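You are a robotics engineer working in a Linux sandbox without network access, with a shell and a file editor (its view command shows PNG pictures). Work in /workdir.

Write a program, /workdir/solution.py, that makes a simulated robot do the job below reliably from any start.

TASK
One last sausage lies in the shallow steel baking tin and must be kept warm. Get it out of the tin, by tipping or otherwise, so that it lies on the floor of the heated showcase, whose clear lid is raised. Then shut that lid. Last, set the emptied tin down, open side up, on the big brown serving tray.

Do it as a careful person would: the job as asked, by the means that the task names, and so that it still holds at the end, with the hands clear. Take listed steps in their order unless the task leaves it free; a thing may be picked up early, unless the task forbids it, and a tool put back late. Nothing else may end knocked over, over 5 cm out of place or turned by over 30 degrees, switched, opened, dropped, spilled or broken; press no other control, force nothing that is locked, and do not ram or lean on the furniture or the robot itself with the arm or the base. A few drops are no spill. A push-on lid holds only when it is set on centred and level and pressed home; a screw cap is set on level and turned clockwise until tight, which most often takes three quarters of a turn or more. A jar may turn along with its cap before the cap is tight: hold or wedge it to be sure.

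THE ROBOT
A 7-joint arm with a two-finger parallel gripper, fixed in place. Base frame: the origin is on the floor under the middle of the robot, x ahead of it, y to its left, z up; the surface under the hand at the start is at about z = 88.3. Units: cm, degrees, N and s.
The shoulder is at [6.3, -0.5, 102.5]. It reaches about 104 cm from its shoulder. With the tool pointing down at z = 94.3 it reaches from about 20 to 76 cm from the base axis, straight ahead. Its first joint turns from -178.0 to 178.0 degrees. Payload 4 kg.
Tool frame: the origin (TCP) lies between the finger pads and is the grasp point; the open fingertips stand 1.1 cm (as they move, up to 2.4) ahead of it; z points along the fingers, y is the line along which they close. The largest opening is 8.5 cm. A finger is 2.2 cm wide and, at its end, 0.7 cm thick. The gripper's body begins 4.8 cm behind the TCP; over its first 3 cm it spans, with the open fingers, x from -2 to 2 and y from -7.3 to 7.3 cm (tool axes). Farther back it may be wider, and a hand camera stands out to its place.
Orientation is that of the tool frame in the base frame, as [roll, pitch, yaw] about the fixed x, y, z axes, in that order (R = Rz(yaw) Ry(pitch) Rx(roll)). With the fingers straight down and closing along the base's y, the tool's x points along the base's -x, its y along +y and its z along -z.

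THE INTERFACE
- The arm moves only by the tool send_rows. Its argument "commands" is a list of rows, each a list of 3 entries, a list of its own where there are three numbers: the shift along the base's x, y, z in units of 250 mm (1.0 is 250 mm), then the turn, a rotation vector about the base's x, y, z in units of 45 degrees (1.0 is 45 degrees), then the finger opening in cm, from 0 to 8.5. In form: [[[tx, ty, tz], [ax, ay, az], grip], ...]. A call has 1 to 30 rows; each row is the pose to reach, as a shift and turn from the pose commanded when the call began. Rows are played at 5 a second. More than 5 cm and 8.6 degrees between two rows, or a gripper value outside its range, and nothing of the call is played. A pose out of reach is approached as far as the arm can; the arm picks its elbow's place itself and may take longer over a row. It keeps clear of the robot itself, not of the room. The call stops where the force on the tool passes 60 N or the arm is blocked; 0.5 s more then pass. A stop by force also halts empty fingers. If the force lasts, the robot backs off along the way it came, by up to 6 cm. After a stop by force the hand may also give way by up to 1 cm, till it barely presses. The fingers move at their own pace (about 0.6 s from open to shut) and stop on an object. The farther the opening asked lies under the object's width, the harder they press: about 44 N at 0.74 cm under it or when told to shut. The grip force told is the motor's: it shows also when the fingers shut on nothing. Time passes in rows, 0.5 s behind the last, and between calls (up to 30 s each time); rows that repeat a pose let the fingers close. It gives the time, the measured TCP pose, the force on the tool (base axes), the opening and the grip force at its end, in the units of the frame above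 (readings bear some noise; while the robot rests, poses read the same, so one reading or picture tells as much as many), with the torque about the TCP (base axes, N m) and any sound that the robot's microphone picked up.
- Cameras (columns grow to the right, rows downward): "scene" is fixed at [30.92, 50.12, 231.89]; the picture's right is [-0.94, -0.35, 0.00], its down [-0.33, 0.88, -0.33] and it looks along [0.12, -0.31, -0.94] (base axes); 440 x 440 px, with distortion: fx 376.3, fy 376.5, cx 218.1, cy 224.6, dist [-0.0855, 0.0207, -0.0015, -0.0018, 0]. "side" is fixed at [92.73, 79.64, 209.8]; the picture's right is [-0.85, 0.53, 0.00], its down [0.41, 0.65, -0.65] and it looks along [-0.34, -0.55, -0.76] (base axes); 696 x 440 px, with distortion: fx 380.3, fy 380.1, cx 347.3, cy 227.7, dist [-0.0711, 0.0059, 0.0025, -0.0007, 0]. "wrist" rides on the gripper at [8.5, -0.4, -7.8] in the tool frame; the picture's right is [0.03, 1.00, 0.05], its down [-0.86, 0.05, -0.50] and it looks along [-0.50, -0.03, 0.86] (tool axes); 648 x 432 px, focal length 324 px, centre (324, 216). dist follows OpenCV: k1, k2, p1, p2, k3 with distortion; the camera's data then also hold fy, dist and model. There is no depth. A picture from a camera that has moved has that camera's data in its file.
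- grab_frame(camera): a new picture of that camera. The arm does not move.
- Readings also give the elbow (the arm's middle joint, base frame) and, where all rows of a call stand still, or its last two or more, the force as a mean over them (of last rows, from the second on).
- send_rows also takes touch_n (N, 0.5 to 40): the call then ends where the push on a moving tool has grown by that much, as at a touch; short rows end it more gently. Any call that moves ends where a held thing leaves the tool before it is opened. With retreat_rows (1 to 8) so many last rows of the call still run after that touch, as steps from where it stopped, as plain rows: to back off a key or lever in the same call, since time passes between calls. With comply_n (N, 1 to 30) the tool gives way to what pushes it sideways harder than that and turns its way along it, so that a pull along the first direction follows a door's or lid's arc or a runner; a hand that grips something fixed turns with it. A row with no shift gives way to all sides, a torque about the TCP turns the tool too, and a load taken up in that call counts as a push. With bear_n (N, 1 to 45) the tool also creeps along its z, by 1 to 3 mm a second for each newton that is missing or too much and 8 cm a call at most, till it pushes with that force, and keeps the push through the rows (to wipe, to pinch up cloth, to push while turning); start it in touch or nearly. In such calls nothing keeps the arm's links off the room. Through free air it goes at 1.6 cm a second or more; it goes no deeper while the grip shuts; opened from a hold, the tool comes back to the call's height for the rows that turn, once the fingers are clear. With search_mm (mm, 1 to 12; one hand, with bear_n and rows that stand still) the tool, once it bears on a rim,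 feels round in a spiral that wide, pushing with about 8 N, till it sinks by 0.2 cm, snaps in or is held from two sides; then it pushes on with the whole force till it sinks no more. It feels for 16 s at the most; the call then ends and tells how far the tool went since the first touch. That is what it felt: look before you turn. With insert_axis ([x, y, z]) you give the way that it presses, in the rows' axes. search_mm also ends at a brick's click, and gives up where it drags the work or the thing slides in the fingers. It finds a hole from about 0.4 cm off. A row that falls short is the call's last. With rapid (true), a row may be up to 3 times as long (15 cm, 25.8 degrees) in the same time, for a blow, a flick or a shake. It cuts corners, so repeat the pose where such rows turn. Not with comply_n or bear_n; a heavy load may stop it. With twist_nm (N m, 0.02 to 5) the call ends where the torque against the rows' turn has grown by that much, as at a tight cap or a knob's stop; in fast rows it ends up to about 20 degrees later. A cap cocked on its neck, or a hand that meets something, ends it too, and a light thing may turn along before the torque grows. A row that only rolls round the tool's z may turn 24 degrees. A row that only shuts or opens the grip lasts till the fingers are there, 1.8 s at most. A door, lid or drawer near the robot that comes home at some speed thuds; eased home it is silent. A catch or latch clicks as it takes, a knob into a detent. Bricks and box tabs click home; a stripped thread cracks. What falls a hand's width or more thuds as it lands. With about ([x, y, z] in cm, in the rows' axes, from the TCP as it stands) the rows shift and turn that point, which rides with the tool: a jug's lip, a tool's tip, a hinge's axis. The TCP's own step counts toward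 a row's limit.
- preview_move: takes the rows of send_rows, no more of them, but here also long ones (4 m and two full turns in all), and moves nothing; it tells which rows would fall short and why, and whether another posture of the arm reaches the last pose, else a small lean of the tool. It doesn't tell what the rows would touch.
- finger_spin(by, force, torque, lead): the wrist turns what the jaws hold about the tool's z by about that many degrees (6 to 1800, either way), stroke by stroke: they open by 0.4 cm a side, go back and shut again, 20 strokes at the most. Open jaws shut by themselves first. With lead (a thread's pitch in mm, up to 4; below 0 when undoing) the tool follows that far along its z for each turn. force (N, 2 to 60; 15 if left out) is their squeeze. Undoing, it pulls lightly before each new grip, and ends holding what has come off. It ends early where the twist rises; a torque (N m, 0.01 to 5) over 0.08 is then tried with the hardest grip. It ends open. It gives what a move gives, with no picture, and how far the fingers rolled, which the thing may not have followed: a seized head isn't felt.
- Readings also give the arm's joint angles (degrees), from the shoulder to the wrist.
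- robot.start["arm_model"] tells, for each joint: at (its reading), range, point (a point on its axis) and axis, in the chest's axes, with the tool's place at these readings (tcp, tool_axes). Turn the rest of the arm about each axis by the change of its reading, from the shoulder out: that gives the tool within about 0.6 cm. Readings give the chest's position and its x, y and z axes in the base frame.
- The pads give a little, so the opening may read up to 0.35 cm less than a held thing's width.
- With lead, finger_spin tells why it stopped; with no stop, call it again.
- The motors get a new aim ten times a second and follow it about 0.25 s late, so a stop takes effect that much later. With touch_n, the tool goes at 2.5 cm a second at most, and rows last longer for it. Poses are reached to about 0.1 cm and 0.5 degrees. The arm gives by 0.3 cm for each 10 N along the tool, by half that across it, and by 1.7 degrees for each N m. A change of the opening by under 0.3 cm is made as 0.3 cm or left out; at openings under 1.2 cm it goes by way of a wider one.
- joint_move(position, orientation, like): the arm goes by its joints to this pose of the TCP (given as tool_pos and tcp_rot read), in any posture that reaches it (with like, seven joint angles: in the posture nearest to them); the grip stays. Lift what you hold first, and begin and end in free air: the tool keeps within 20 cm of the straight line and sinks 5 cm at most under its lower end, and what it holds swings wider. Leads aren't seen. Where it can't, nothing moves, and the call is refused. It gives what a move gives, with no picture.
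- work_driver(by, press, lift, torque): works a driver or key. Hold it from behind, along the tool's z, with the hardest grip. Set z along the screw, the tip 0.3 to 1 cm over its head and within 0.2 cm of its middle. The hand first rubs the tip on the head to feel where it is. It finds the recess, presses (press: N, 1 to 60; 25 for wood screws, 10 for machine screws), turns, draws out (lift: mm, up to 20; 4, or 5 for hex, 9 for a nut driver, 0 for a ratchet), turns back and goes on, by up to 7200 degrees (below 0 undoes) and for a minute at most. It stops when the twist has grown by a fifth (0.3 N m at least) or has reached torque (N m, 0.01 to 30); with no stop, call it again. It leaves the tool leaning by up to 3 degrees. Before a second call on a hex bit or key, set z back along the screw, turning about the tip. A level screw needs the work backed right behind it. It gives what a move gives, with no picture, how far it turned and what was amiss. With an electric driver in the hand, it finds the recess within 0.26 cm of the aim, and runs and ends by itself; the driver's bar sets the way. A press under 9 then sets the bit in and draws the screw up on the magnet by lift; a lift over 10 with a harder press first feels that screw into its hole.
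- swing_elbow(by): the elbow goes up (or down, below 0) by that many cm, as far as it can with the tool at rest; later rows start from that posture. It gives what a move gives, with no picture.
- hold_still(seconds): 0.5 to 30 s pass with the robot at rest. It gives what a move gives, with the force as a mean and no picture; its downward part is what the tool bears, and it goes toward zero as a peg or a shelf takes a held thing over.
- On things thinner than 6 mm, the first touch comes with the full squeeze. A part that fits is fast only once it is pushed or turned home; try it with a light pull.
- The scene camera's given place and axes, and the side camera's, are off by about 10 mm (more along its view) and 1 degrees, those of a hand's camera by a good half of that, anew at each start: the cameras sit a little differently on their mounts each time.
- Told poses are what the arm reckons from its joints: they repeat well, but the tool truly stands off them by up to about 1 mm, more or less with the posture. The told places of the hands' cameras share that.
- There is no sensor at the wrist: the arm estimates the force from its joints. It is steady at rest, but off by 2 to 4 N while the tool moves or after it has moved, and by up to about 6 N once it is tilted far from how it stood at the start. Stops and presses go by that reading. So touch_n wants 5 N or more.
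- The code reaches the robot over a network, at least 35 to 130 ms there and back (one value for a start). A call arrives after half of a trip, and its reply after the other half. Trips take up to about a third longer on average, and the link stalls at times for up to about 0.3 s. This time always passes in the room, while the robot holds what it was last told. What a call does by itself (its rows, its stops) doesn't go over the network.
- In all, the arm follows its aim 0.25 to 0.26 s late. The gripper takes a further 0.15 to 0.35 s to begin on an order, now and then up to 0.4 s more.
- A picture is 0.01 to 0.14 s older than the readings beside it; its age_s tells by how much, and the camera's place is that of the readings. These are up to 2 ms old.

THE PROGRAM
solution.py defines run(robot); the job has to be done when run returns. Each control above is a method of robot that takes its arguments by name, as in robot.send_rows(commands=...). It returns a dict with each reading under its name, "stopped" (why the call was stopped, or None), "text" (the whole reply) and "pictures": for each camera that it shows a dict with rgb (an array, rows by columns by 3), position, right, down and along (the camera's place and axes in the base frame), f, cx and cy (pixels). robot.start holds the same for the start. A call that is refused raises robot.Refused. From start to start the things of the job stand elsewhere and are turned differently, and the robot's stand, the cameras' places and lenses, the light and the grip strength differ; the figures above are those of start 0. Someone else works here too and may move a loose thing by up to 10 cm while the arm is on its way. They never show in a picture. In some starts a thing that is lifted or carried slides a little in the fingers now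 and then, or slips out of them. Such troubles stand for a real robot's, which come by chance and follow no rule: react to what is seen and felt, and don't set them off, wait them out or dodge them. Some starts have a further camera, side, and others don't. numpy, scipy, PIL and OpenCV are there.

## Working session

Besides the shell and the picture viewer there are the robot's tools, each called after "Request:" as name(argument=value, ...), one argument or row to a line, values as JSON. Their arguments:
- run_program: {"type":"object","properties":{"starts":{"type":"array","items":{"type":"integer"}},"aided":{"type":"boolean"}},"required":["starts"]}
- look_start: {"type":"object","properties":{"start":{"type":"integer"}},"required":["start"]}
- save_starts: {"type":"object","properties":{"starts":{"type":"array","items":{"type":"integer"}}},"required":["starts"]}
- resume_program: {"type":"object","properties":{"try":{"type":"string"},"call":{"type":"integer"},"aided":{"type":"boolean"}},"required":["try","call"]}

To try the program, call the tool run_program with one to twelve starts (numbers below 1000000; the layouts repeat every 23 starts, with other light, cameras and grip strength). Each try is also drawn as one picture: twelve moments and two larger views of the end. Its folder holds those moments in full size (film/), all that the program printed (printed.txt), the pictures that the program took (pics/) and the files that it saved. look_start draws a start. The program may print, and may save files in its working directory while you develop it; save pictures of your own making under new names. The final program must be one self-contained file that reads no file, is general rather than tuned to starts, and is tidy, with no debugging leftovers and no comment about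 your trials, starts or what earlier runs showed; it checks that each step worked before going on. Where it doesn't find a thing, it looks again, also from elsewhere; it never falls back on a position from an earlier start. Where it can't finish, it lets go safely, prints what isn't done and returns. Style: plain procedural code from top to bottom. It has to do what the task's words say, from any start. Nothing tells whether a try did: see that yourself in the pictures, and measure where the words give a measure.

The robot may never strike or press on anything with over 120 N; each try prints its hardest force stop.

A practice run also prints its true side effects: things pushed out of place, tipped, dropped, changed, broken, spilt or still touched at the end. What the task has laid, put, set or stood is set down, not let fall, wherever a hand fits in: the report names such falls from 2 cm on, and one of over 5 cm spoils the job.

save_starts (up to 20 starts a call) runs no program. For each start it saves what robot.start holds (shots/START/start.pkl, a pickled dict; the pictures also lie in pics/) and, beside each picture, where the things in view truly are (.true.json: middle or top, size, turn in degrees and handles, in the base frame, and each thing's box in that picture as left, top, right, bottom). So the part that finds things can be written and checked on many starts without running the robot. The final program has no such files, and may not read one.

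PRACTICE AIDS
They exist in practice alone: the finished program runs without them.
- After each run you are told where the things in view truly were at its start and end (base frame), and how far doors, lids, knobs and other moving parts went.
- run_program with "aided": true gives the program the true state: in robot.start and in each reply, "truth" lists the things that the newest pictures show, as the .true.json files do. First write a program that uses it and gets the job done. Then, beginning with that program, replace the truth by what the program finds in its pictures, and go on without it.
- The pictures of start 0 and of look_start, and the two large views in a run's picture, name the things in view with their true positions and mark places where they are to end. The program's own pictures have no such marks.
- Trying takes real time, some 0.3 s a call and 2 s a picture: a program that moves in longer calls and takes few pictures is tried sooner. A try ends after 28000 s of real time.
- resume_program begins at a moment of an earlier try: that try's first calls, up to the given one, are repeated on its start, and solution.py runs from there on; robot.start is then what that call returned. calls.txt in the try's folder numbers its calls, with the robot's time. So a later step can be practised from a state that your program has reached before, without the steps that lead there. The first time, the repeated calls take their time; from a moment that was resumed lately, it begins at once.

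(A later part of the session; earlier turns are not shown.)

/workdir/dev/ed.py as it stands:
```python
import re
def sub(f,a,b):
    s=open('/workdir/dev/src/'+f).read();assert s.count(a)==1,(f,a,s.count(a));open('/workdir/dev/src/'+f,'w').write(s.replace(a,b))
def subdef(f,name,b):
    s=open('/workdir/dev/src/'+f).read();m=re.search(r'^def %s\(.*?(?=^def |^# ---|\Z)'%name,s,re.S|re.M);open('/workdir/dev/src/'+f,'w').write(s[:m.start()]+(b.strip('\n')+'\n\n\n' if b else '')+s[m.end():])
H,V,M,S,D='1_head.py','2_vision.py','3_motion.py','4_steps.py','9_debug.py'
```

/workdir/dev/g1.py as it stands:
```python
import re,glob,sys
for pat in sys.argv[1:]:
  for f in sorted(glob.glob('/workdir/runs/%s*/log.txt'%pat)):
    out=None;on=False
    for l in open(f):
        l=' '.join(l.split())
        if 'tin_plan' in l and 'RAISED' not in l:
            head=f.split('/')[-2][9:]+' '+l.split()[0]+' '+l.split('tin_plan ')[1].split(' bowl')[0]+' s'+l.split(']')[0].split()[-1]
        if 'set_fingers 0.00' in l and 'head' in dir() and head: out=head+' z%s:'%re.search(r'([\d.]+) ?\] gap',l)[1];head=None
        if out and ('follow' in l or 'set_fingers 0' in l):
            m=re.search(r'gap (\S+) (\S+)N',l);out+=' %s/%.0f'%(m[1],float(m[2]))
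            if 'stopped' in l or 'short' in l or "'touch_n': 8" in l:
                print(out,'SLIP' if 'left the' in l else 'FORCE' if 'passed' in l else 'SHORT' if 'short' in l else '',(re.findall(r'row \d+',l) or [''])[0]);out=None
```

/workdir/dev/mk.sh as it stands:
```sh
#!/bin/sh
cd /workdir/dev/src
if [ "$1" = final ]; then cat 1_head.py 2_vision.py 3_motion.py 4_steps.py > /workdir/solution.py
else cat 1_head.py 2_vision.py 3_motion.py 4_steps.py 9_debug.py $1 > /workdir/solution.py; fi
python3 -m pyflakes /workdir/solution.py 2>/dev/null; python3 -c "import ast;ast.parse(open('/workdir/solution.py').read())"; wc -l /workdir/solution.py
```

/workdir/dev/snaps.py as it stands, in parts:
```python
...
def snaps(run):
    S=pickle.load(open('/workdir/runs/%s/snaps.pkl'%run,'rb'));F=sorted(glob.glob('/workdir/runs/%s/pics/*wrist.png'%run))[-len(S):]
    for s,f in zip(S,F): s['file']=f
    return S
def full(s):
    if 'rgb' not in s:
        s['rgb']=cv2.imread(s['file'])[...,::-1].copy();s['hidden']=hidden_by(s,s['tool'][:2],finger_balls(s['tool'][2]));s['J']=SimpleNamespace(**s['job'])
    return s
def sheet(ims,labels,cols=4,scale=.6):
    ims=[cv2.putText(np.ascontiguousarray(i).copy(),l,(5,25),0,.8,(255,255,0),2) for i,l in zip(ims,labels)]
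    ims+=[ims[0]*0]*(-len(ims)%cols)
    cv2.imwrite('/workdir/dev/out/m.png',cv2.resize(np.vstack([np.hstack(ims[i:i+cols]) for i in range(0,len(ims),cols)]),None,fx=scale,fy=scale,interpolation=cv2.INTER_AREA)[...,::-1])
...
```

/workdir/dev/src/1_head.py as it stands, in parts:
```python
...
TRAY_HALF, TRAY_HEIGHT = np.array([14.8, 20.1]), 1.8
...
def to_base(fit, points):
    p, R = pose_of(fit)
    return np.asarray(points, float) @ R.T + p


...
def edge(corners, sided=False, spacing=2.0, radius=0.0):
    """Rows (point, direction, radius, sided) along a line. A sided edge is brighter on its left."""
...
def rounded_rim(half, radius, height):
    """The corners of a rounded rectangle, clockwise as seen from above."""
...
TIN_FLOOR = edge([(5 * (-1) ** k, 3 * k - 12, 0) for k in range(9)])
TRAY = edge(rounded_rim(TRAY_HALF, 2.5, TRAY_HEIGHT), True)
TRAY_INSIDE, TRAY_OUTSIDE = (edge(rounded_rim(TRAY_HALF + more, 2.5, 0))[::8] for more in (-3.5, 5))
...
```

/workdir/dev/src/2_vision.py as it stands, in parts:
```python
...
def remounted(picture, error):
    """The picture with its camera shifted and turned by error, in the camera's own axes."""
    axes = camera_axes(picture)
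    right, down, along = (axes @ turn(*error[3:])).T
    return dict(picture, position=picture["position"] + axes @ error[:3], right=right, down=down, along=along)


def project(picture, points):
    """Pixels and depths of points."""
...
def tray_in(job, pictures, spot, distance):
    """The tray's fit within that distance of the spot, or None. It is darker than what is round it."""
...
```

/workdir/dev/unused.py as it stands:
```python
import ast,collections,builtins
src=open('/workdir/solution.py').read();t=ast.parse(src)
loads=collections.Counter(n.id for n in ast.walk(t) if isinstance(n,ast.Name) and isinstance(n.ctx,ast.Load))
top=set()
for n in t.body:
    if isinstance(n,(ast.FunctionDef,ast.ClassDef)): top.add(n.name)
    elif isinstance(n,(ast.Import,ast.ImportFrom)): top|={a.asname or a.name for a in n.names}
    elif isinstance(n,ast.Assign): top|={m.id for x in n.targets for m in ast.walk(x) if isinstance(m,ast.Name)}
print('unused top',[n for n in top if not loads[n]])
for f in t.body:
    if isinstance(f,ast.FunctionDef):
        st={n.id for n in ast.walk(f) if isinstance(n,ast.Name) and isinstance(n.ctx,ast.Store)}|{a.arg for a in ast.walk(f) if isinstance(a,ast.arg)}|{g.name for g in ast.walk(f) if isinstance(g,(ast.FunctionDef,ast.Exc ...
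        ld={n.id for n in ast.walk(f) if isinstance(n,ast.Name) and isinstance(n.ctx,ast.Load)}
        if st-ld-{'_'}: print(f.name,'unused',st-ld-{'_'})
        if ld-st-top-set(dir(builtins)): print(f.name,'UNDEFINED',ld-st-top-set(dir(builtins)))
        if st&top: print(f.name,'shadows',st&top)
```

View /workdir/dev/out/m.png

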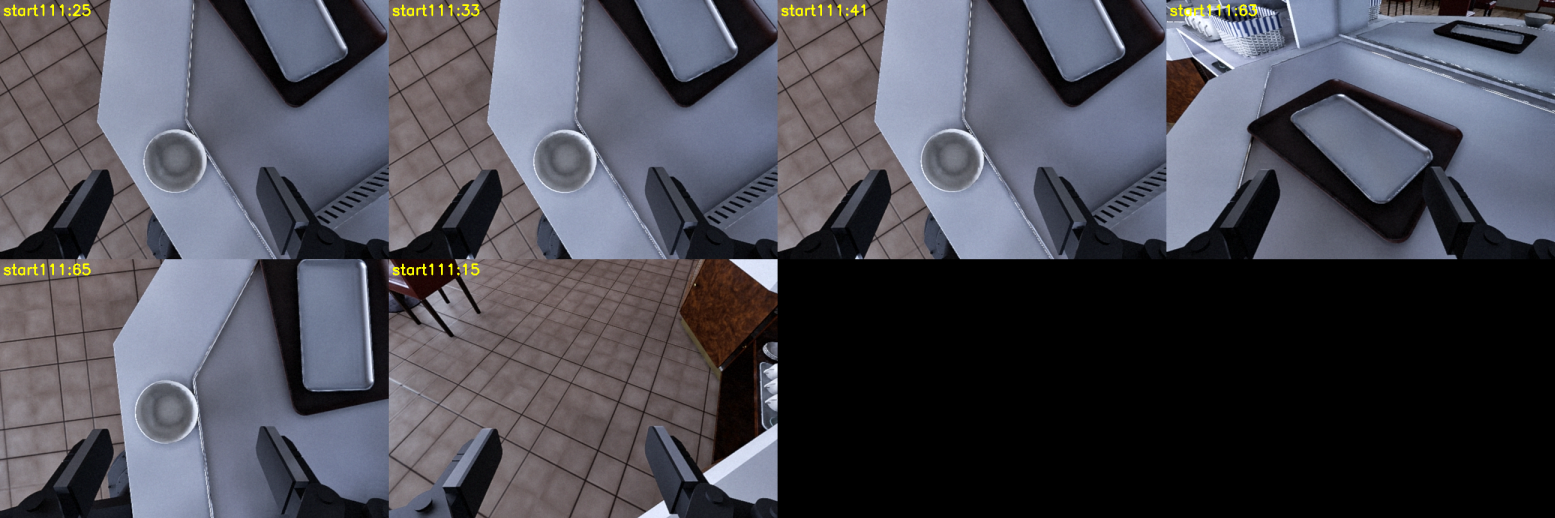

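```bash
cd /workdir/dev; cat > c5.py <<'E'
from snaps import *
import snaps as sn
_s=sn.search;last={}
def s2(*a,**k):
    r=_s(*a,**k);last['r']=r;return r
sn.search=s2
T0=sn.TRAY.copy();P0=T0.copy();P0[:,7]=0;ends=abs(T0[:,1])>18
sn.TRAY=np.vstack([P0,T0[ends]])
R=[r.split('/')[-2] for r in sorted(glob.glob('/workdir/runs/0[45]*/snaps.pkl'))]
E={'survey':[],'near':[]}
for r in R[int(sys.argv[1])::2]:
    S=snaps(r)
    if len(S)<17 or S[0]['job'].get('case') is not None: continue
    L=open('/workdir/runs/%s/log.txt'%r).read().split('\n')
    N=[int(a.split()[2]) for a,b in zip(L,L[1:]) if ' snapshot ' in a and 'search serving' in b]
    if '159' not in r: N=sorted({N[0],N[-1]})
    J=full(S[8])['J'];C=[]
    if 'serving tray' in S[3]['truth']: C.append(('survey',0,J,[remounted(full(s),J.mount) for s in S[:3]],to_base(J.case,(-15,30,0)),70,S[3]['truth']['serving tray']))
    for n in N:
        s=full(S[n-1]);t=s['truth'].get('serving tray');J=s['J']
        if t and J.tray is not None and np.linalg.norm(project(s,np.array([t['centre']]))[0]-[324,216])<90: C.append(('near',n,J,[s],J.tray[:3],25,t))
    for k,n,J,P,spot,d,t in C:
        sn.tray_in(J,P,spot,d);f,sc=last['r']
        e=(np.linalg.norm(f[:2]-t['centre'][:2]),f[6]-max(t['size'])/40.2,sc);E[k].append(e)
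        if e[0]>1.2 or abs(e[1]+.003)>.02 or sc<.37: print(r,n,k,np.round(e,2),flush=True)
for k,e in E.items():
    e=np.array(e);print(k,len(e),'pos %.2f scale %.3f+-%.3f score min %.2f med %.2f'%(e[:,0].mean(),e[:,1].mean(),e[:,1].std(),e[:,2].min(),np.median(e[:,2])))
E
export OMP_NUM_THREADS=1; (python3 c5.py 0 > out/a0.txt 2>&1 &  python3 c5.py 1 > out/a1.txt 2>&1; wait); for f in out/a0.txt out/a1.txt; do tail -20 $f; done | sed 's/  */ /g'
```

```text
056_start155 15 near [ 0.36 -0.03 0.44]
056_start155 19 near [ 0.4 -0.02 0.45]
survey 32 pos 0.36 scale -0.001+-0.006 score min 0.53 med 0.60
near 63 pos 0.24 scale -0.005+-0.005 score min 0.40 med 0.49
survey 32 pos 0.34 scale -0.002+-0.005 score min 0.52 med 0.60
near 57 pos 0.24 scale -0.004+-0.003 score min 0.41 med 0.50
```

```bash
cd /workdir/dev; sed -i 's/^sn.TRAY=.*/sn.TRAY=P0/' c5.py; export OMP_NUM_THREADS=1; (python3 c5.py 0 > out/a0.txt 2>&1 &  python3 c5.py 1 > out/a1.txt 2>&1; wait); for f in out/a0.txt out/a1.txt; do tail -20 $f; done | sed 's/  */ /g'; python3 g1.py 056 | cut -c1-170
```

```text
survey 32 pos 0.34 scale -0.001+-0.005 score min 0.55 med 0.59
near 63 pos 0.21 scale -0.005+-0.005 score min 0.41 med 0.50
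045_start111 0 survey [0.43 0.02 0.5 ]
survey 32 pos 0.34 scale 0.000+-0.006 score min 0.50 med 0.58
near 57 pos 0.22 scale -0.005+-0.005 score min 0.42 med 0.50
153 t175 N 21 tilt 50 grip (10, 90, -40) 20 s0.96 z91.23: 0.59/16 0.55/27 0.44/26 0.44/25 0.37/24 0.37/25 0.41/24 0.37/24  row 11
154 t195 N 21 tilt 49 grip (10, -90, 40) 20 s1.05 z91.86: 0.55/26 0.53/25 0.53/26 0.00/21 SLIP row 6
154 t250 N 21 tilt 57 grip (10, 90, 40) 10 s1.05 z91.9: 0.60/25 0.00/10 1.40/0 1.40/0 1.40/0 8.52/0 8.52/0 3.17/0 3.17/0  row 12
154 t298 N 21 tilt 57 grip (20, 90, 40) 10 s1.05 z91.76: 0.40/24 0.43/24 0.43/24 0.40/24 0.40/24 0.48/25 0.60/26  row 12
155 t169 N 28 tilt 40 grip (20, -90, 20) 20 s1.02 z91.65: 0.35/31 0.40/30 0.40/31 0.40/31 0.40/32 0.40/32 0.35/32  row 12
156 t176 N 17 tilt 56 grip (10, 90, -40) 20 s1.05 z91.77: 0.60/20 0.48/19 0.00/17 SLIP row 1
156 t247 N 17 tilt 56 grip (10, 90, -40) 20 s1.04 z91.93: 0.60/5 0.60/20 0.53/20 0.53/19 0.40/18 0.40/18 0.40/18 0.40/18  row 11
157 t169 N 26 tilt 49 grip (10, -90, -10) 10 s1.06 z90.85: 0.61/31 0.51/30 0.47/30 0.40/29 0.40/28 0.47/29 0.51/30  row 7
157 t248 N 26 tilt 49 grip (10, 90, -10) 10 s1.06 z90.9: 0.61/31 0.51/31 0.51/30 0.40/29 0.40/29 0.47/29 0.55/30  row 7
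157 t327 N 26 tilt 33 grip (10, -90, 30) 20 s1.06 z91.06: 0.61/31 0.55/30 0.51/31 0.40/29 0.44/29 0.40/29 0.40/28  row 10
158 t193 N 22 tilt 46 grip (20, -90, -40) 20 s0.96 z90.91: 0.36/25 0.36/25 0.41/26 0.36/25 0.36/25 0.36/26 0.36/25  row 9
159 t279 N 16 tilt 47 grip (20, 90, 30) 20 s0.89 z91.52: 0.00/18 1.40/0 1.40/0 1.40/0 8.53/0 8.53/0 3.20/0 3.20/0 3.17/0 3.17/0 8.48/0 8.48/0 8.48/0 8.48/0 8.48/0 8.48/0 
159 t517 N 16 tilt 47 grip (10, -90, 50) 20 s0.89 z90.26: 0.57/21 0.47/20 0.47/20 0.36/18 0.36/18 0.39/19 0.36/18  row 10
160 t184 N 30 tilt 46 grip (10, 90, 30) 20 s1.11 z91.85: 0.63/38 0.57/37 0.57/36 0.39/35 0.45/35 0.45/35 0.39/35  row 11
161 t173 N 21 tilt 53 grip (10, -90, 10) 10 s0.99 z91.16: 0.55/25 0.48/24 0.44/23 0.39/23 0.39/23 0.44/23 0.53/24  row 9
161 t252 N 21 tilt 52 grip (20, 90, -30) 20 s0.99 z91.23: 0.37/23 0.39/22 0.39/23 0.37/22 0.37/22 0.39/23 0.37/22  row 11
162 t193 N 26 tilt 34 grip (20, 90, 30) 20 s0.99 z91.64: 0.36/28 0.40/28 0.00/25 SLIP row 5
162 t243 N 26 tilt 34 grip (20, 90, 20) 20 s0.99 z91.62: 0.36/29 0.40/28 0.40/29 0.40/29 0.43/29 0.00/25 SLIP row 16
162 t311 N 26 tilt 33 grip (20, 90, -30) 20 s0.99 z91.97: 0.36/28 0.40/29 0.40/28 0.40/29 0.40/28 0.40/28 0.36/28  row 11
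163 t171 N 34 tilt 37 grip (10, 90, -10) 20 s1.01 z89.92: 0.55/9 0.55/40 0.47/39 0.47/40 0.36/38 0.40/38 0.40/38 0.36/39  row 9
164 t182 N 25 tilt 43 grip (10, -90, 20) 20 s1.06 z91.02: 0.60/30 0.52/29 0.48/29 0.40/28 0.40/28 0.40/28 0.40/28  row 10
```

```bash
cd /workdir/dev; python3 - <<'E'
from ed import *
sub(H,"TRAY = edge(rounded_rim(TRAY_HALF, 2.5, TRAY_HEIGHT), True)","TRAY = edge(rounded_rim(TRAY_HALF, 2.5, TRAY_HEIGHT))")
E
cat > c6.py <<'E'
from snaps import *
import snaps as sn
_s=sn.search;last={}
def s2(*a,**k):
    r=_s(*a,**k);last['r']=r;return r
sn.search=s2
C=[('046_start111',n) for n in range(24,79)]+[(r.split('/')[-2],n) for r in sorted(glob.glob('/workdir/runs/056*/snaps.pkl')) for n in (7,9,16)]
W=[]
for r,n in C[int(sys.argv[1])::2]:
    S=snaps(r);s=full(S[n-1]);J=s['J'];t=S[-1]['truth']['serving tray']
    a=np.array(s['along']);spot=s['position']+a*(J.counter-s['position'][2])/min(a[2],-.3)
    sn.tray_in(J,[s],spot,25);f,sc=last['r'];e=np.linalg.norm(f[:2]-t['centre'][:2])
    if e>1.5: W.append((round(float(sc),2),round(float(e),1),r[9:],n))
print(len(W),sorted(W)[::-1][:6])
E
export OMP_NUM_THREADS=1; (python3 c6.py 0 > out/a0.txt 2>&1 &  python3 c6.py 1 > out/a1.txt 2>&1; wait); tail -3 out/a0.txt out/a1.txt; ./mk.sh final; python3 unused.py
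```

```text
1338 /workdir/solution.py
unused top ['run']tail: option used in invalid context -- 3
```

```bash
cd /workdir/dev; cat out/a0.txt out/a1.txt
```

```text
39 [(0.27, 94.5, '111', 70), (0.24, 119.1, '111', 46), (0.24, 116.2, '111', 62), (0.23, 119.3, '111', 54), (0.23, 116.3, '111', 38), (0.22, 116.5, '111', 30)]
39 [(0.19, 62.7, '153', 16), (0.19, 61.3, '164', 9), (0.19, 23.4, '111', 65), (0.18, 22.5, '111', 57), (0.17, 49.0, '160', 9), (0.17, 34.6, '111', 33)]
```

Request:
run_program(
  starts=[165,166,167,168,169,170,171,172,173,174,175,176],
)

```text
start 165: the program ran to its end; ended at 347 s after 164 calls; force stops 0; side effects: none; picture: runs/057_start165/film.png
truly, at the start (base frame, cm): sausage middle [32.0, 17.5, 88.7], turned -85.0 degrees; heated showcase floor top [71.6, -13.0, 95.9], turned -85.0 degrees; showcase lid middle [66.5, -13.4, 141.8], turned to 52.7 degrees (shut 0.0, open 72.0); baking tray middle [31.9, 17.6, 88.1], turned -85.0 degrees; serving tray middle [65.5, 56.4, 88.4], turned 121.0 degrees
truly, at the end (base frame, cm): sausage middle [65.5, -8.4, 96.9], turned -84.0 degrees; heated showcase floor top [71.6, -13.0, 95.9], turned -85.0 degrees; showcase lid middle [65.4, -13.5, 125.1], turned to -0.0 degrees (shut 0.0, open 72.0); baking tray middle [67.1, 57.5, 88.5], turned 120.0 degrees; serving tray middle [66.9, 57.0, 88.4], turned 120.0 degrees; cereal bowl middle [24.8, 43.1, 90.0], turned -83.0 degrees
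truly, parts that move: showcase lid turns from 0 (shut) to 72 (open) degrees: 52.7 at the start, -0 to 52.7 on the way, -0 at the end; showcase heat dial turns from 0 (shut) to 180 (open) degrees: 0 at the start, 0 to 0 on the way, 0 at the end
put_tin_on_tray: stopped in row 20: the held thing left the tool; the commanded pose is now the measured one
put_tin_on_tray: stopped in row 13: the held thing left the tool; the commanded pose is now the measured one
The job is done.

start 166: the program ran to its end; ended at 369 s after 163 calls; force stops 0; side effects: none; picture: runs/057_start166/film.png
truly, at the start (base frame, cm): sausage middle [38.1, -7.2, 89.4], turned -88.0 degrees; heated showcase floor top [69.7, -35.1, 96.5], turned -88.0 degrees; showcase lid middle [66.1, -35.2, 144.8], turned to 61.3 degrees (shut 0.0, open 72.0); baking tray middle [38.1, -7.0, 88.7], turned -88.0 degrees; serving tray middle [85.6, 28.5, 89.0], turned -25.0 degrees; cereal bowl middle [30.9, 22.8, 90.6], turned -51.0 degrees; breakfast plate middle [34.9, 6.4, 73.9], turned -39.0 degrees
truly, at the end (base frame, cm): sausage middle [65.4, -25.2, 97.5], turned -85.0 degrees; heated showcase floor top [69.7, -35.1, 96.5], turned -88.0 degrees; showcase lid middle [63.5, -35.3, 125.7], turned to -0.0 degrees (shut 0.0, open 72.0); baking tray middle [84.9, 28.5, 89.1], turned -25.0 degrees; serving tray middle [85.7, 28.7, 89.0], turned -25.0 degrees; cereal bowl middle [30.9, 22.8, 90.6], turned -51.0 degrees
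truly, parts that move: showcase lid turns from 0 (shut) to 72 (open) degrees: 61.3 at the start, -0 to 61.3 on the way, -0 at the end; showcase heat dial turns from 0 (shut) to 180 (open) degrees: 0 at the start, 0 to 0 on the way, 0 at the end
put_tin_on_tray: stopped in row 21: the held thing left the tool; the commanded pose is now the measured one
put_tin_on_tray: stopped in row 5: the held thing left the tool; the commanded pose is now the measured one
The job is done.

start 167: the program ran to its end; ended at 238 s after 107 calls; force stops 0; side effects: none; picture: runs/057_start167/film.png
truly, at the start (base frame, cm): sausage middle [32.9, -5.6, 90.3], turned -91.0 degrees; heated showcase floor top [69.6, -38.6, 97.5], turned -90.0 degrees; showcase lid middle [67.7, -38.6, 147.6], turned to 68.7 degrees (shut 0.0, open 72.0); baking tray middle [32.9, -5.4, 89.6], turned -90.0 degrees; serving tray middle [77.9, 34.8, 90.0], turned 82.0 degrees; cereal bowl middle [29.8, 29.7, 91.6], turned -51.0 degrees
truly, at the end (base frame, cm): sausage middle [63.7, -28.5, 98.5], turned -90.0 degrees; heated showcase floor top [69.6, -38.6, 97.5], turned -90.0 degrees; showcase lid middle [63.4, -38.6, 126.7], turned to -0.0 degrees (shut 0.0, open 72.0); baking tray middle [78.4, 34.1, 90.1], turned -98.0 degrees; serving tray middle [77.9, 34.8, 90.0], turned 82.0 degrees; cereal bowl middle [29.8, 29.7, 91.6], turned -51.0 degrees
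truly, parts that move: showcase lid turns from 0 (shut) to 72 (open) degrees: 68.7 at the start, -0 to 68.7 on the way, -0 at the end; showcase heat dial turns from 0 (shut) to 180 (open) degrees: 0 at the start, 0 to 0 on the way, 0 at the end
The job is done.

start 168: the program ran to its end; ended at 427 s after 152 calls; force stops 0; side effects: none; picture: runs/057_start168/film.png
truly, at the start (base frame, cm): sausage middle [37.5, 9.7, 89.6], turned -92.0 degrees; heated showcase floor top [68.3, -20.0, 96.7], turned -92.0 degrees; showcase lid middle [64.1, -19.8, 144.0], turned to 58.0 degrees (shut 0.0, open 72.0); baking tray middle [37.5, 9.9, 88.9], turned -92.0 degrees; serving tray middle [77.7, 37.0, 89.2], turned 41.0 degrees; showcase heat dial middle [45.6, -41.3, 93.2], turned to 0.0 degrees (shut 0.0, open 180.0)
truly, at the end (base frame, cm): sausage middle [62.6, -9.9, 97.7], turned -91.0 degrees; heated showcase floor top [68.3, -20.0, 96.7], turned -92.0 degrees; showcase lid middle [62.1, -19.8, 125.8], turned to -0.0 degrees (shut 0.0, open 72.0); baking tray middle [78.2, 36.6, 89.3], turned -139.0 degrees; serving tray middle [77.7, 37.0, 89.2], turned 41.0 degrees
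truly, parts that move: showcase lid turns from 0 (shut) to 72 (open) degrees: 58 at the start, -0 to 58 on the way, -0 at the end; showcase heat dial turns from 0 (shut) to 180 (open) degrees: 0 at the start, 0 to 0 on the way, 0 at the end
The job is done.

start 169: the program ran to its end; ended at 321 s after 133 calls; force stops 0; side effects: none; picture: runs/057_start169/film.png
truly, at the start (base frame, cm): sausage middle [31.3, 12.9, 89.5], turned -85.0 degrees; heated showcase floor top [71.1, -16.1, 96.7], turned -85.0 degrees; showcase lid middle [65.9, -16.6, 142.5], turned to 52.3 degrees (shut 0.0, open 72.0); baking tray middle [31.3, 13.1, 88.8], turned -85.0 degrees; serving tray middle [72.0, 58.7, 89.2], turned 162.0 degrees
truly, at the end (base frame, cm): sausage middle [64.2, -6.7, 97.7], turned -84.0 degrees; heated showcase floor top [71.1, -16.1, 96.7], turned -85.0 degrees; showcase lid middle [64.9, -16.6, 125.8], turned to -0.0 degrees (shut 0.0, open 72.0); baking tray middle [72.4, 59.1, 89.3], turned -9.0 degrees; serving tray middle [72.0, 58.7, 89.2], turned 162.0 degrees
truly, parts that move: showcase lid turns from 0 (shut) to 72 (open) degrees: 52.3 at the start, -0 to 52.3 on the way, -0 at the end; showcase heat dial turns from 0 (shut) to 180 (open) degrees: 0 at the start, 0 to 0 on the way, 0 at the end
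The job is done.

start 170: the program ran to its end; ended at 239 s after 106 calls; force stops 0; side effects: none; picture: runs/057_start170/film.png
truly, at the start (base frame, cm): sausage middle [31.3, 21.9, 90.3], turned -89.0 degrees; heated showcase floor top [69.1, -22.2, 97.4], turned -89.0 degrees; showcase lid middle [64.4, -22.2, 144.2], turned to 56.0 degrees (shut 0.0, open 72.0); baking tray middle [31.3, 22.1, 89.5], turned -89.0 degrees; serving tray middle [74.7, 49.2, 89.9], turned -62.0 degrees
truly, at the end (base frame, cm): sausage middle [63.0, -12.3, 98.5], turned -88.0 degrees; heated showcase floor top [69.1, -22.2, 97.4], turned -89.0 degrees; showcase lid middle [62.9, -22.3, 126.6], turned to -0.0 degrees (shut 0.0, open 72.0); baking tray middle [75.2, 49.4, 90.0], turned 108.0 degrees; serving tray middle [74.8, 49.3, 89.9], turned -62.0 degrees
truly, parts that move: showcase lid turns from 0 (shut) to 72 (open) degrees: 56 at the start, -0 to 56 on the way, -0 at the end; showcase heat dial turns from 0 (shut) to 180 (open) degrees: 0 at the start, 0 to 0 on the way, 0 at the end
The job is done.

start 171: the program ran to its end; ended at 308 s after 133 calls; force stops 0; side effects: none; picture: runs/057_start171/film.png
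truly, at the start (base frame, cm): sausage middle [34.0, 16.1, 88.9], turned -89.0 degrees; heated showcase floor top [71.4, -16.2, 96.1], turned -89.0 degrees; showcase lid middle [69.0, -16.2, 145.7], turned to 66.8 degrees (shut 0.0, open 72.0); baking tray middle [34.0, 16.2, 88.2], turned -89.0 degrees; serving tray middle [68.5, 53.0, 88.6], turned 103.0 degrees
truly, at the end (base frame, cm): sausage middle [65.5, -6.2, 97.1], turned -88.0 degrees; heated showcase floor top [71.4, -16.2, 96.1], turned -89.0 degrees; showcase lid middle [65.2, -16.3, 125.3], turned to -0.0 degrees (shut 0.0, open 72.0); baking tray middle [68.9, 53.0, 88.7], turned -88.0 degrees; serving tray middle [68.5, 53.0, 88.6], turned 103.0 degrees
truly, parts that move: showcase lid turns from 0 (shut) to 72 (open) degrees: 66.8 at the start, -0 to 66.8 on the way, -0 at the end; showcase heat dial turns from 0 (shut) to 180 (open) degrees: 0 at the start, 0 to 0 on the way, 0 at the end
put_tin_on_tray: stopped in row 16: the held thing left the tool; the commanded pose is now the measured one
The job is done.

start 172: the program ran to its end; ended at 280 s after 113 calls; force stops 0; side effects: none; picture: runs/057_start172/film.png
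truly, at the start (base frame, cm): sausage middle [39.7, 25.3, 89.6], turned -95.0 degrees; heated showcase floor top [72.3, -22.7, 96.8], turned -95.0 degrees; showcase lid middle [68.7, -22.4, 145.0], turned to 61.3 degrees (shut 0.0, open 72.0); baking tray middle [39.7, 25.4, 89.0], turned -95.0 degrees; serving tray middle [82.4, 37.5, 89.3], turned 89.0 degrees; breakfast plate middle [40.7, -3.3, 74.1], turned 123.0 degrees
truly, at the end (base frame, cm): sausage middle [67.3, -12.1, 97.8], turned -95.0 degrees; heated showcase floor top [72.3, -22.7, 96.8], turned -95.0 degrees; showcase lid middle [66.1, -22.1, 126.0], turned to -0.0 degrees (shut 0.0, open 72.0); baking tray middle [80.7, 36.5, 89.5], turned -91.0 degrees; serving tray middle [82.7, 37.5, 89.3], turned 89.0 degrees
truly, parts that move: showcase lid turns from 0 (shut) to 72 (open) degrees: 61.3 at the start, -0 to 61.3 on the way, -0 at the end; showcase heat dial turns from 0 (shut) to 180 (open) degrees: 0 at the start, 0 to 0 on the way, 0 at the end
The job is done.

start 173: the program ran to its end; ended at 243 s after 107 calls; force stops 0; side effects: none; picture: runs/057_start173/film.png
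truly, at the start (base frame, cm): sausage middle [42.0, -1.9, 89.0], turned -97.0 degrees; heated showcase floor top [75.9, -30.2, 96.2], turned -97.0 degrees; showcase lid middle [71.7, -29.7, 143.6], turned to 58.0 degrees (shut 0.0, open 72.0); baking tray middle [42.0, -1.7, 88.4], turned -97.0 degrees; serving tray middle [84.2, 23.5, 88.7], turned -100.0 degrees; breakfast plate middle [42.0, -17.5, 76.3], turned -138.0 degrees; breakfast plate middle [42.0, -17.5, 75.4], turned 57.0 degrees; breakfast plate middle [42.0, -17.4, 74.5], turned -49.0 degrees; breakfast plate middle [42.0, -17.5, 73.6], turned 125.0 degrees; showcase heat dial middle [51.4, -49.5, 92.7], turned to 0.0 degrees (shut 0.0, open 180.0)
truly, at the end (base frame, cm): sausage middle [70.9, -19.7, 97.2], turned -96.0 degrees; heated showcase floor top [75.9, -30.2, 96.2], turned -97.0 degrees; showcase lid middle [69.8, -29.5, 125.4], turned to -0.0 degrees (shut 0.0, open 72.0); baking tray middle [84.8, 23.2, 88.9], turned -110.0 degrees; serving tray middle [84.2, 23.5, 88.7], turned -100.0 degrees; cereal bowl middle [41.1, 29.3, 90.3], turned -95.0 degrees
truly, parts that move: showcase lid turns from 0 (shut) to 72 (open) degrees: 58 at the start, -0 to 58 on the way, -0 at the end; showcase heat dial turns from 0 (shut) to 180 (open) degrees: 0 at the start, 0 to 0 on the way, 0 at the end
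The job is done.

start 174: the program ran to its end; ended at 587 s after 284 calls; force stops 0; side effects: none; picture: runs/057_start174/film.png
truly, at the start (base frame, cm): sausage middle [33.2, 20.9, 90.0], turned -89.0 degrees; heated showcase floor top [71.0, -25.4, 97.0], turned -89.0 degrees; showcase lid middle [66.7, -25.5, 144.4], turned to 58.0 degrees (shut 0.0, open 72.0); baking tray middle [33.2, 21.1, 89.2], turned -89.0 degrees; serving tray middle [76.0, 34.5, 89.6], turned 59.0 degrees
truly, at the end (base frame, cm): sausage middle [64.9, -15.6, 98.1], turned -88.0 degrees; heated showcase floor top [71.0, -25.4, 97.0], turned -89.0 degrees; showcase lid middle [64.8, -25.5, 126.2], turned to -0.0 degrees (shut 0.0, open 72.0); baking tray middle [75.7, 34.7, 89.7], turned -120.0 degrees; serving tray middle [76.3, 34.5, 89.6], turned 60.0 degrees
truly, parts that move: showcase lid turns from 0 (shut) to 72 (open) degrees: 58 at the start, -0 to 58 on the way, -0 at the end; showcase heat dial turns from 0 (shut) to 180 (open) degrees: 0 at the start, 0 to 0 on the way, 0 at the end
put_tin_on_tray: stopped in row 24: the held thing left the tool; the commanded pose is now the measured one
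put_tin_on_tray: the tin does not lie still
put_tin_on_tray: stopped in row 18: the held thing left the tool; the commanded pose is now the measured one
put_tin_on_tray: the fingers missed the tin's wall
put_tin_on_tray: the tin does not lie still
The job is done.

start 175: the program ran to its end; ended at 276 s after 122 calls; force stops 0; side effects: none; picture: runs/057_start175/film.png
truly, at the start (base frame, cm): sausage middle [42.1, 15.6, 89.0], turned -50.0 degrees; heated showcase floor top [85.6, 21.3, 96.2], turned -50.0 degrees; showcase lid middle [84.1, 20.1, 146.3], turned to 68.9 degrees (shut 0.0, open 72.0); baking tray middle [42.0, 15.8, 88.3], turned -50.0 degrees; serving tray middle [51.3, 76.6, 88.6], turned -11.0 degrees; showcase heat dial middle [82.7, -9.7, 92.7], turned to 0.0 degrees (shut 0.0, open 180.0)
truly, at the end (base frame, cm): sausage middle [71.3, 29.2, 97.2], turned -49.0 degrees; heated showcase floor top [85.6, 21.3, 96.2], turned -50.0 degrees; showcase lid middle [80.8, 17.4, 125.4], turned to -0.0 degrees (shut 0.0, open 72.0); baking tray middle [50.8, 76.1, 88.8], turned -11.0 degrees; serving tray middle [51.3, 76.6, 88.6], turned -11.0 degrees; cereal bowl middle [19.6, 40.9, 90.3], turned -34.0 degrees
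truly, parts that move: showcase lid turns from 0 (shut) to 72 (open) degrees: 68.9 at the start, -0 to 68.9 on the way, -0 at the end; showcase heat dial turns from 0 (shut) to 180 (open) degrees: 0 at the start, 0 to 0 on the way, 0 at the end
The job is done.

start 176: the program ran to its end; ended at 340 s after 138 calls; force stops 0; side effects: none; picture: runs/057_start176/film.png
truly, at the start (base frame, cm): sausage middle [42.0, 6.7, 89.9], turned -88.0 degrees; heated showcase floor top [75.9, -21.1, 97.0], turned -88.0 degrees; showcase lid middle [72.3, -21.2, 145.2], turned to 61.1 degrees (shut 0.0, open 72.0); baking tray middle [42.0, 7.0, 89.1], turned -88.0 degrees; serving tray middle [80.8, 43.8, 89.4], turned -174.0 degrees
truly, at the end (base frame, cm): sausage middle [69.8, -11.2, 98.1], turned -87.0 degrees; heated showcase floor top [75.9, -21.1, 97.0], turned -88.0 degrees; showcase lid middle [69.7, -21.3, 126.1], turned to -0.0 degrees (shut 0.0, open 72.0); baking tray middle [81.2, 43.2, 89.6], turned 16.0 degrees; serving tray middle [80.8, 43.8, 89.4], turned -174.0 degrees
truly, parts that move: showcase lid turns from 0 (shut) to 72 (open) degrees: 61.1 at the start, -0 to 61.1 on the way, -0 at the end; showcase heat dial turns from 0 (shut) to 180 (open) degrees: 0 at the start, 0 to 0 on the way, 0 at the end
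The job is done.
```

```bash
cd /workdir; cp solution.py dev/final_057.py; cat dev/src/{1_head,2_vision,3_motion,4_steps}.py | cmp - solution.py && echo same; awk '{printf "%s:%d%s ", $1, $2, ($4=="grab_frame"?"G":($4=="joint_move"?"J":""))}' runs/057_start174/calls.txt | sed 's/.* \(75:\)/\1/'; echo; ls runs/057_start174/pics/*wrist.png | wc -l; cd dev; python3 - <<'E'
from snaps import *
F=sorted(glob.glob('/workdir/runs/057_start174/pics/*wrist.png'))[19:]
sheet([cv2.imread(f)[...,::-1] for f in F],[str(k+19) for k in range(len(F))],8,.3)
E
```

```text
same
75:156 76:156G 77:159 78:163 79:166 80:168 81:168G 82:171 83:172 84:172G 85:175 86:175 87:175G 88:189 89:189G 90:193 91:196 92:197 93:199 94:201 95:202 96:207 97:209 98:211 99:214 100:218J 101:221 102:223 103:223G 104:226 105:227 106:227G 107:229 108:230 109:230G 110:233 111:233 112:234G 113:236 114:237 115:237G 116:239 117:240 118:240G 119:242 120:243 121:243G 122:245 123:245 124:245G 125:247 126:250 127:252 128:255 129:256 130:256G 131:259 132:259 133:259G 134:262 135:263 136:263G 137:265 138:266 139:266G 140:269 141:270 142:270G 143:278 144:278G 145:282 146:283 147:283G 148:286 149:286 150:286G 151:289 152:290 153:290G 154:299 155:299G 156:303 157:305 158:305G 159:313 160:313G 161:316 162:319 163:320 164:322 165:324 166:325 167:329 168:330 169:332 170:338 171:341J 172:344 173:346 174:346G 175:349 176:350 177:350G 178:353 179:354 180:354G 181:362 182:362G 183:367 184:368 185:368G 186:372 187:372 188:372G 189:375 190:375 191:375G 192:388 193:388G 194:392 195:394 196:394G 197:408 198:408G 199:411 200:413 201:414 202:416 203:418 204:420 205:424 206:427J 207:430 208:431 209:432G 210:434 211:435 212:435G 213:439 214:439 215:439G 216:445 217:446 218:446G 219:449 220:450 221:450G 222:454 223:454 224:455G 225:456 226:457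 227:457G 228:461 229:462 230:462G 231:465 232:467 233:469 234:472J 235:475 236:475 237:476G 238:478 239:479 240:479G 241:483 242:483 243:484G 244:487 245:488 246:488G 247:490 248:491 249:491G 250:495 251:496 252:496G 253:509 254:509G 255:514 256:515 257:515G 258:528 259:528G 260:531 261:532 262:532G 263:544 264:544G 265:547 266:550 267:551 268:554 269:555 270:556 271:561 272:564 273:567 274:570 275:571 276:573 277:575 278:576 279:576G 280:579 281:579 282:579G 283:585 284:586J 
70
```

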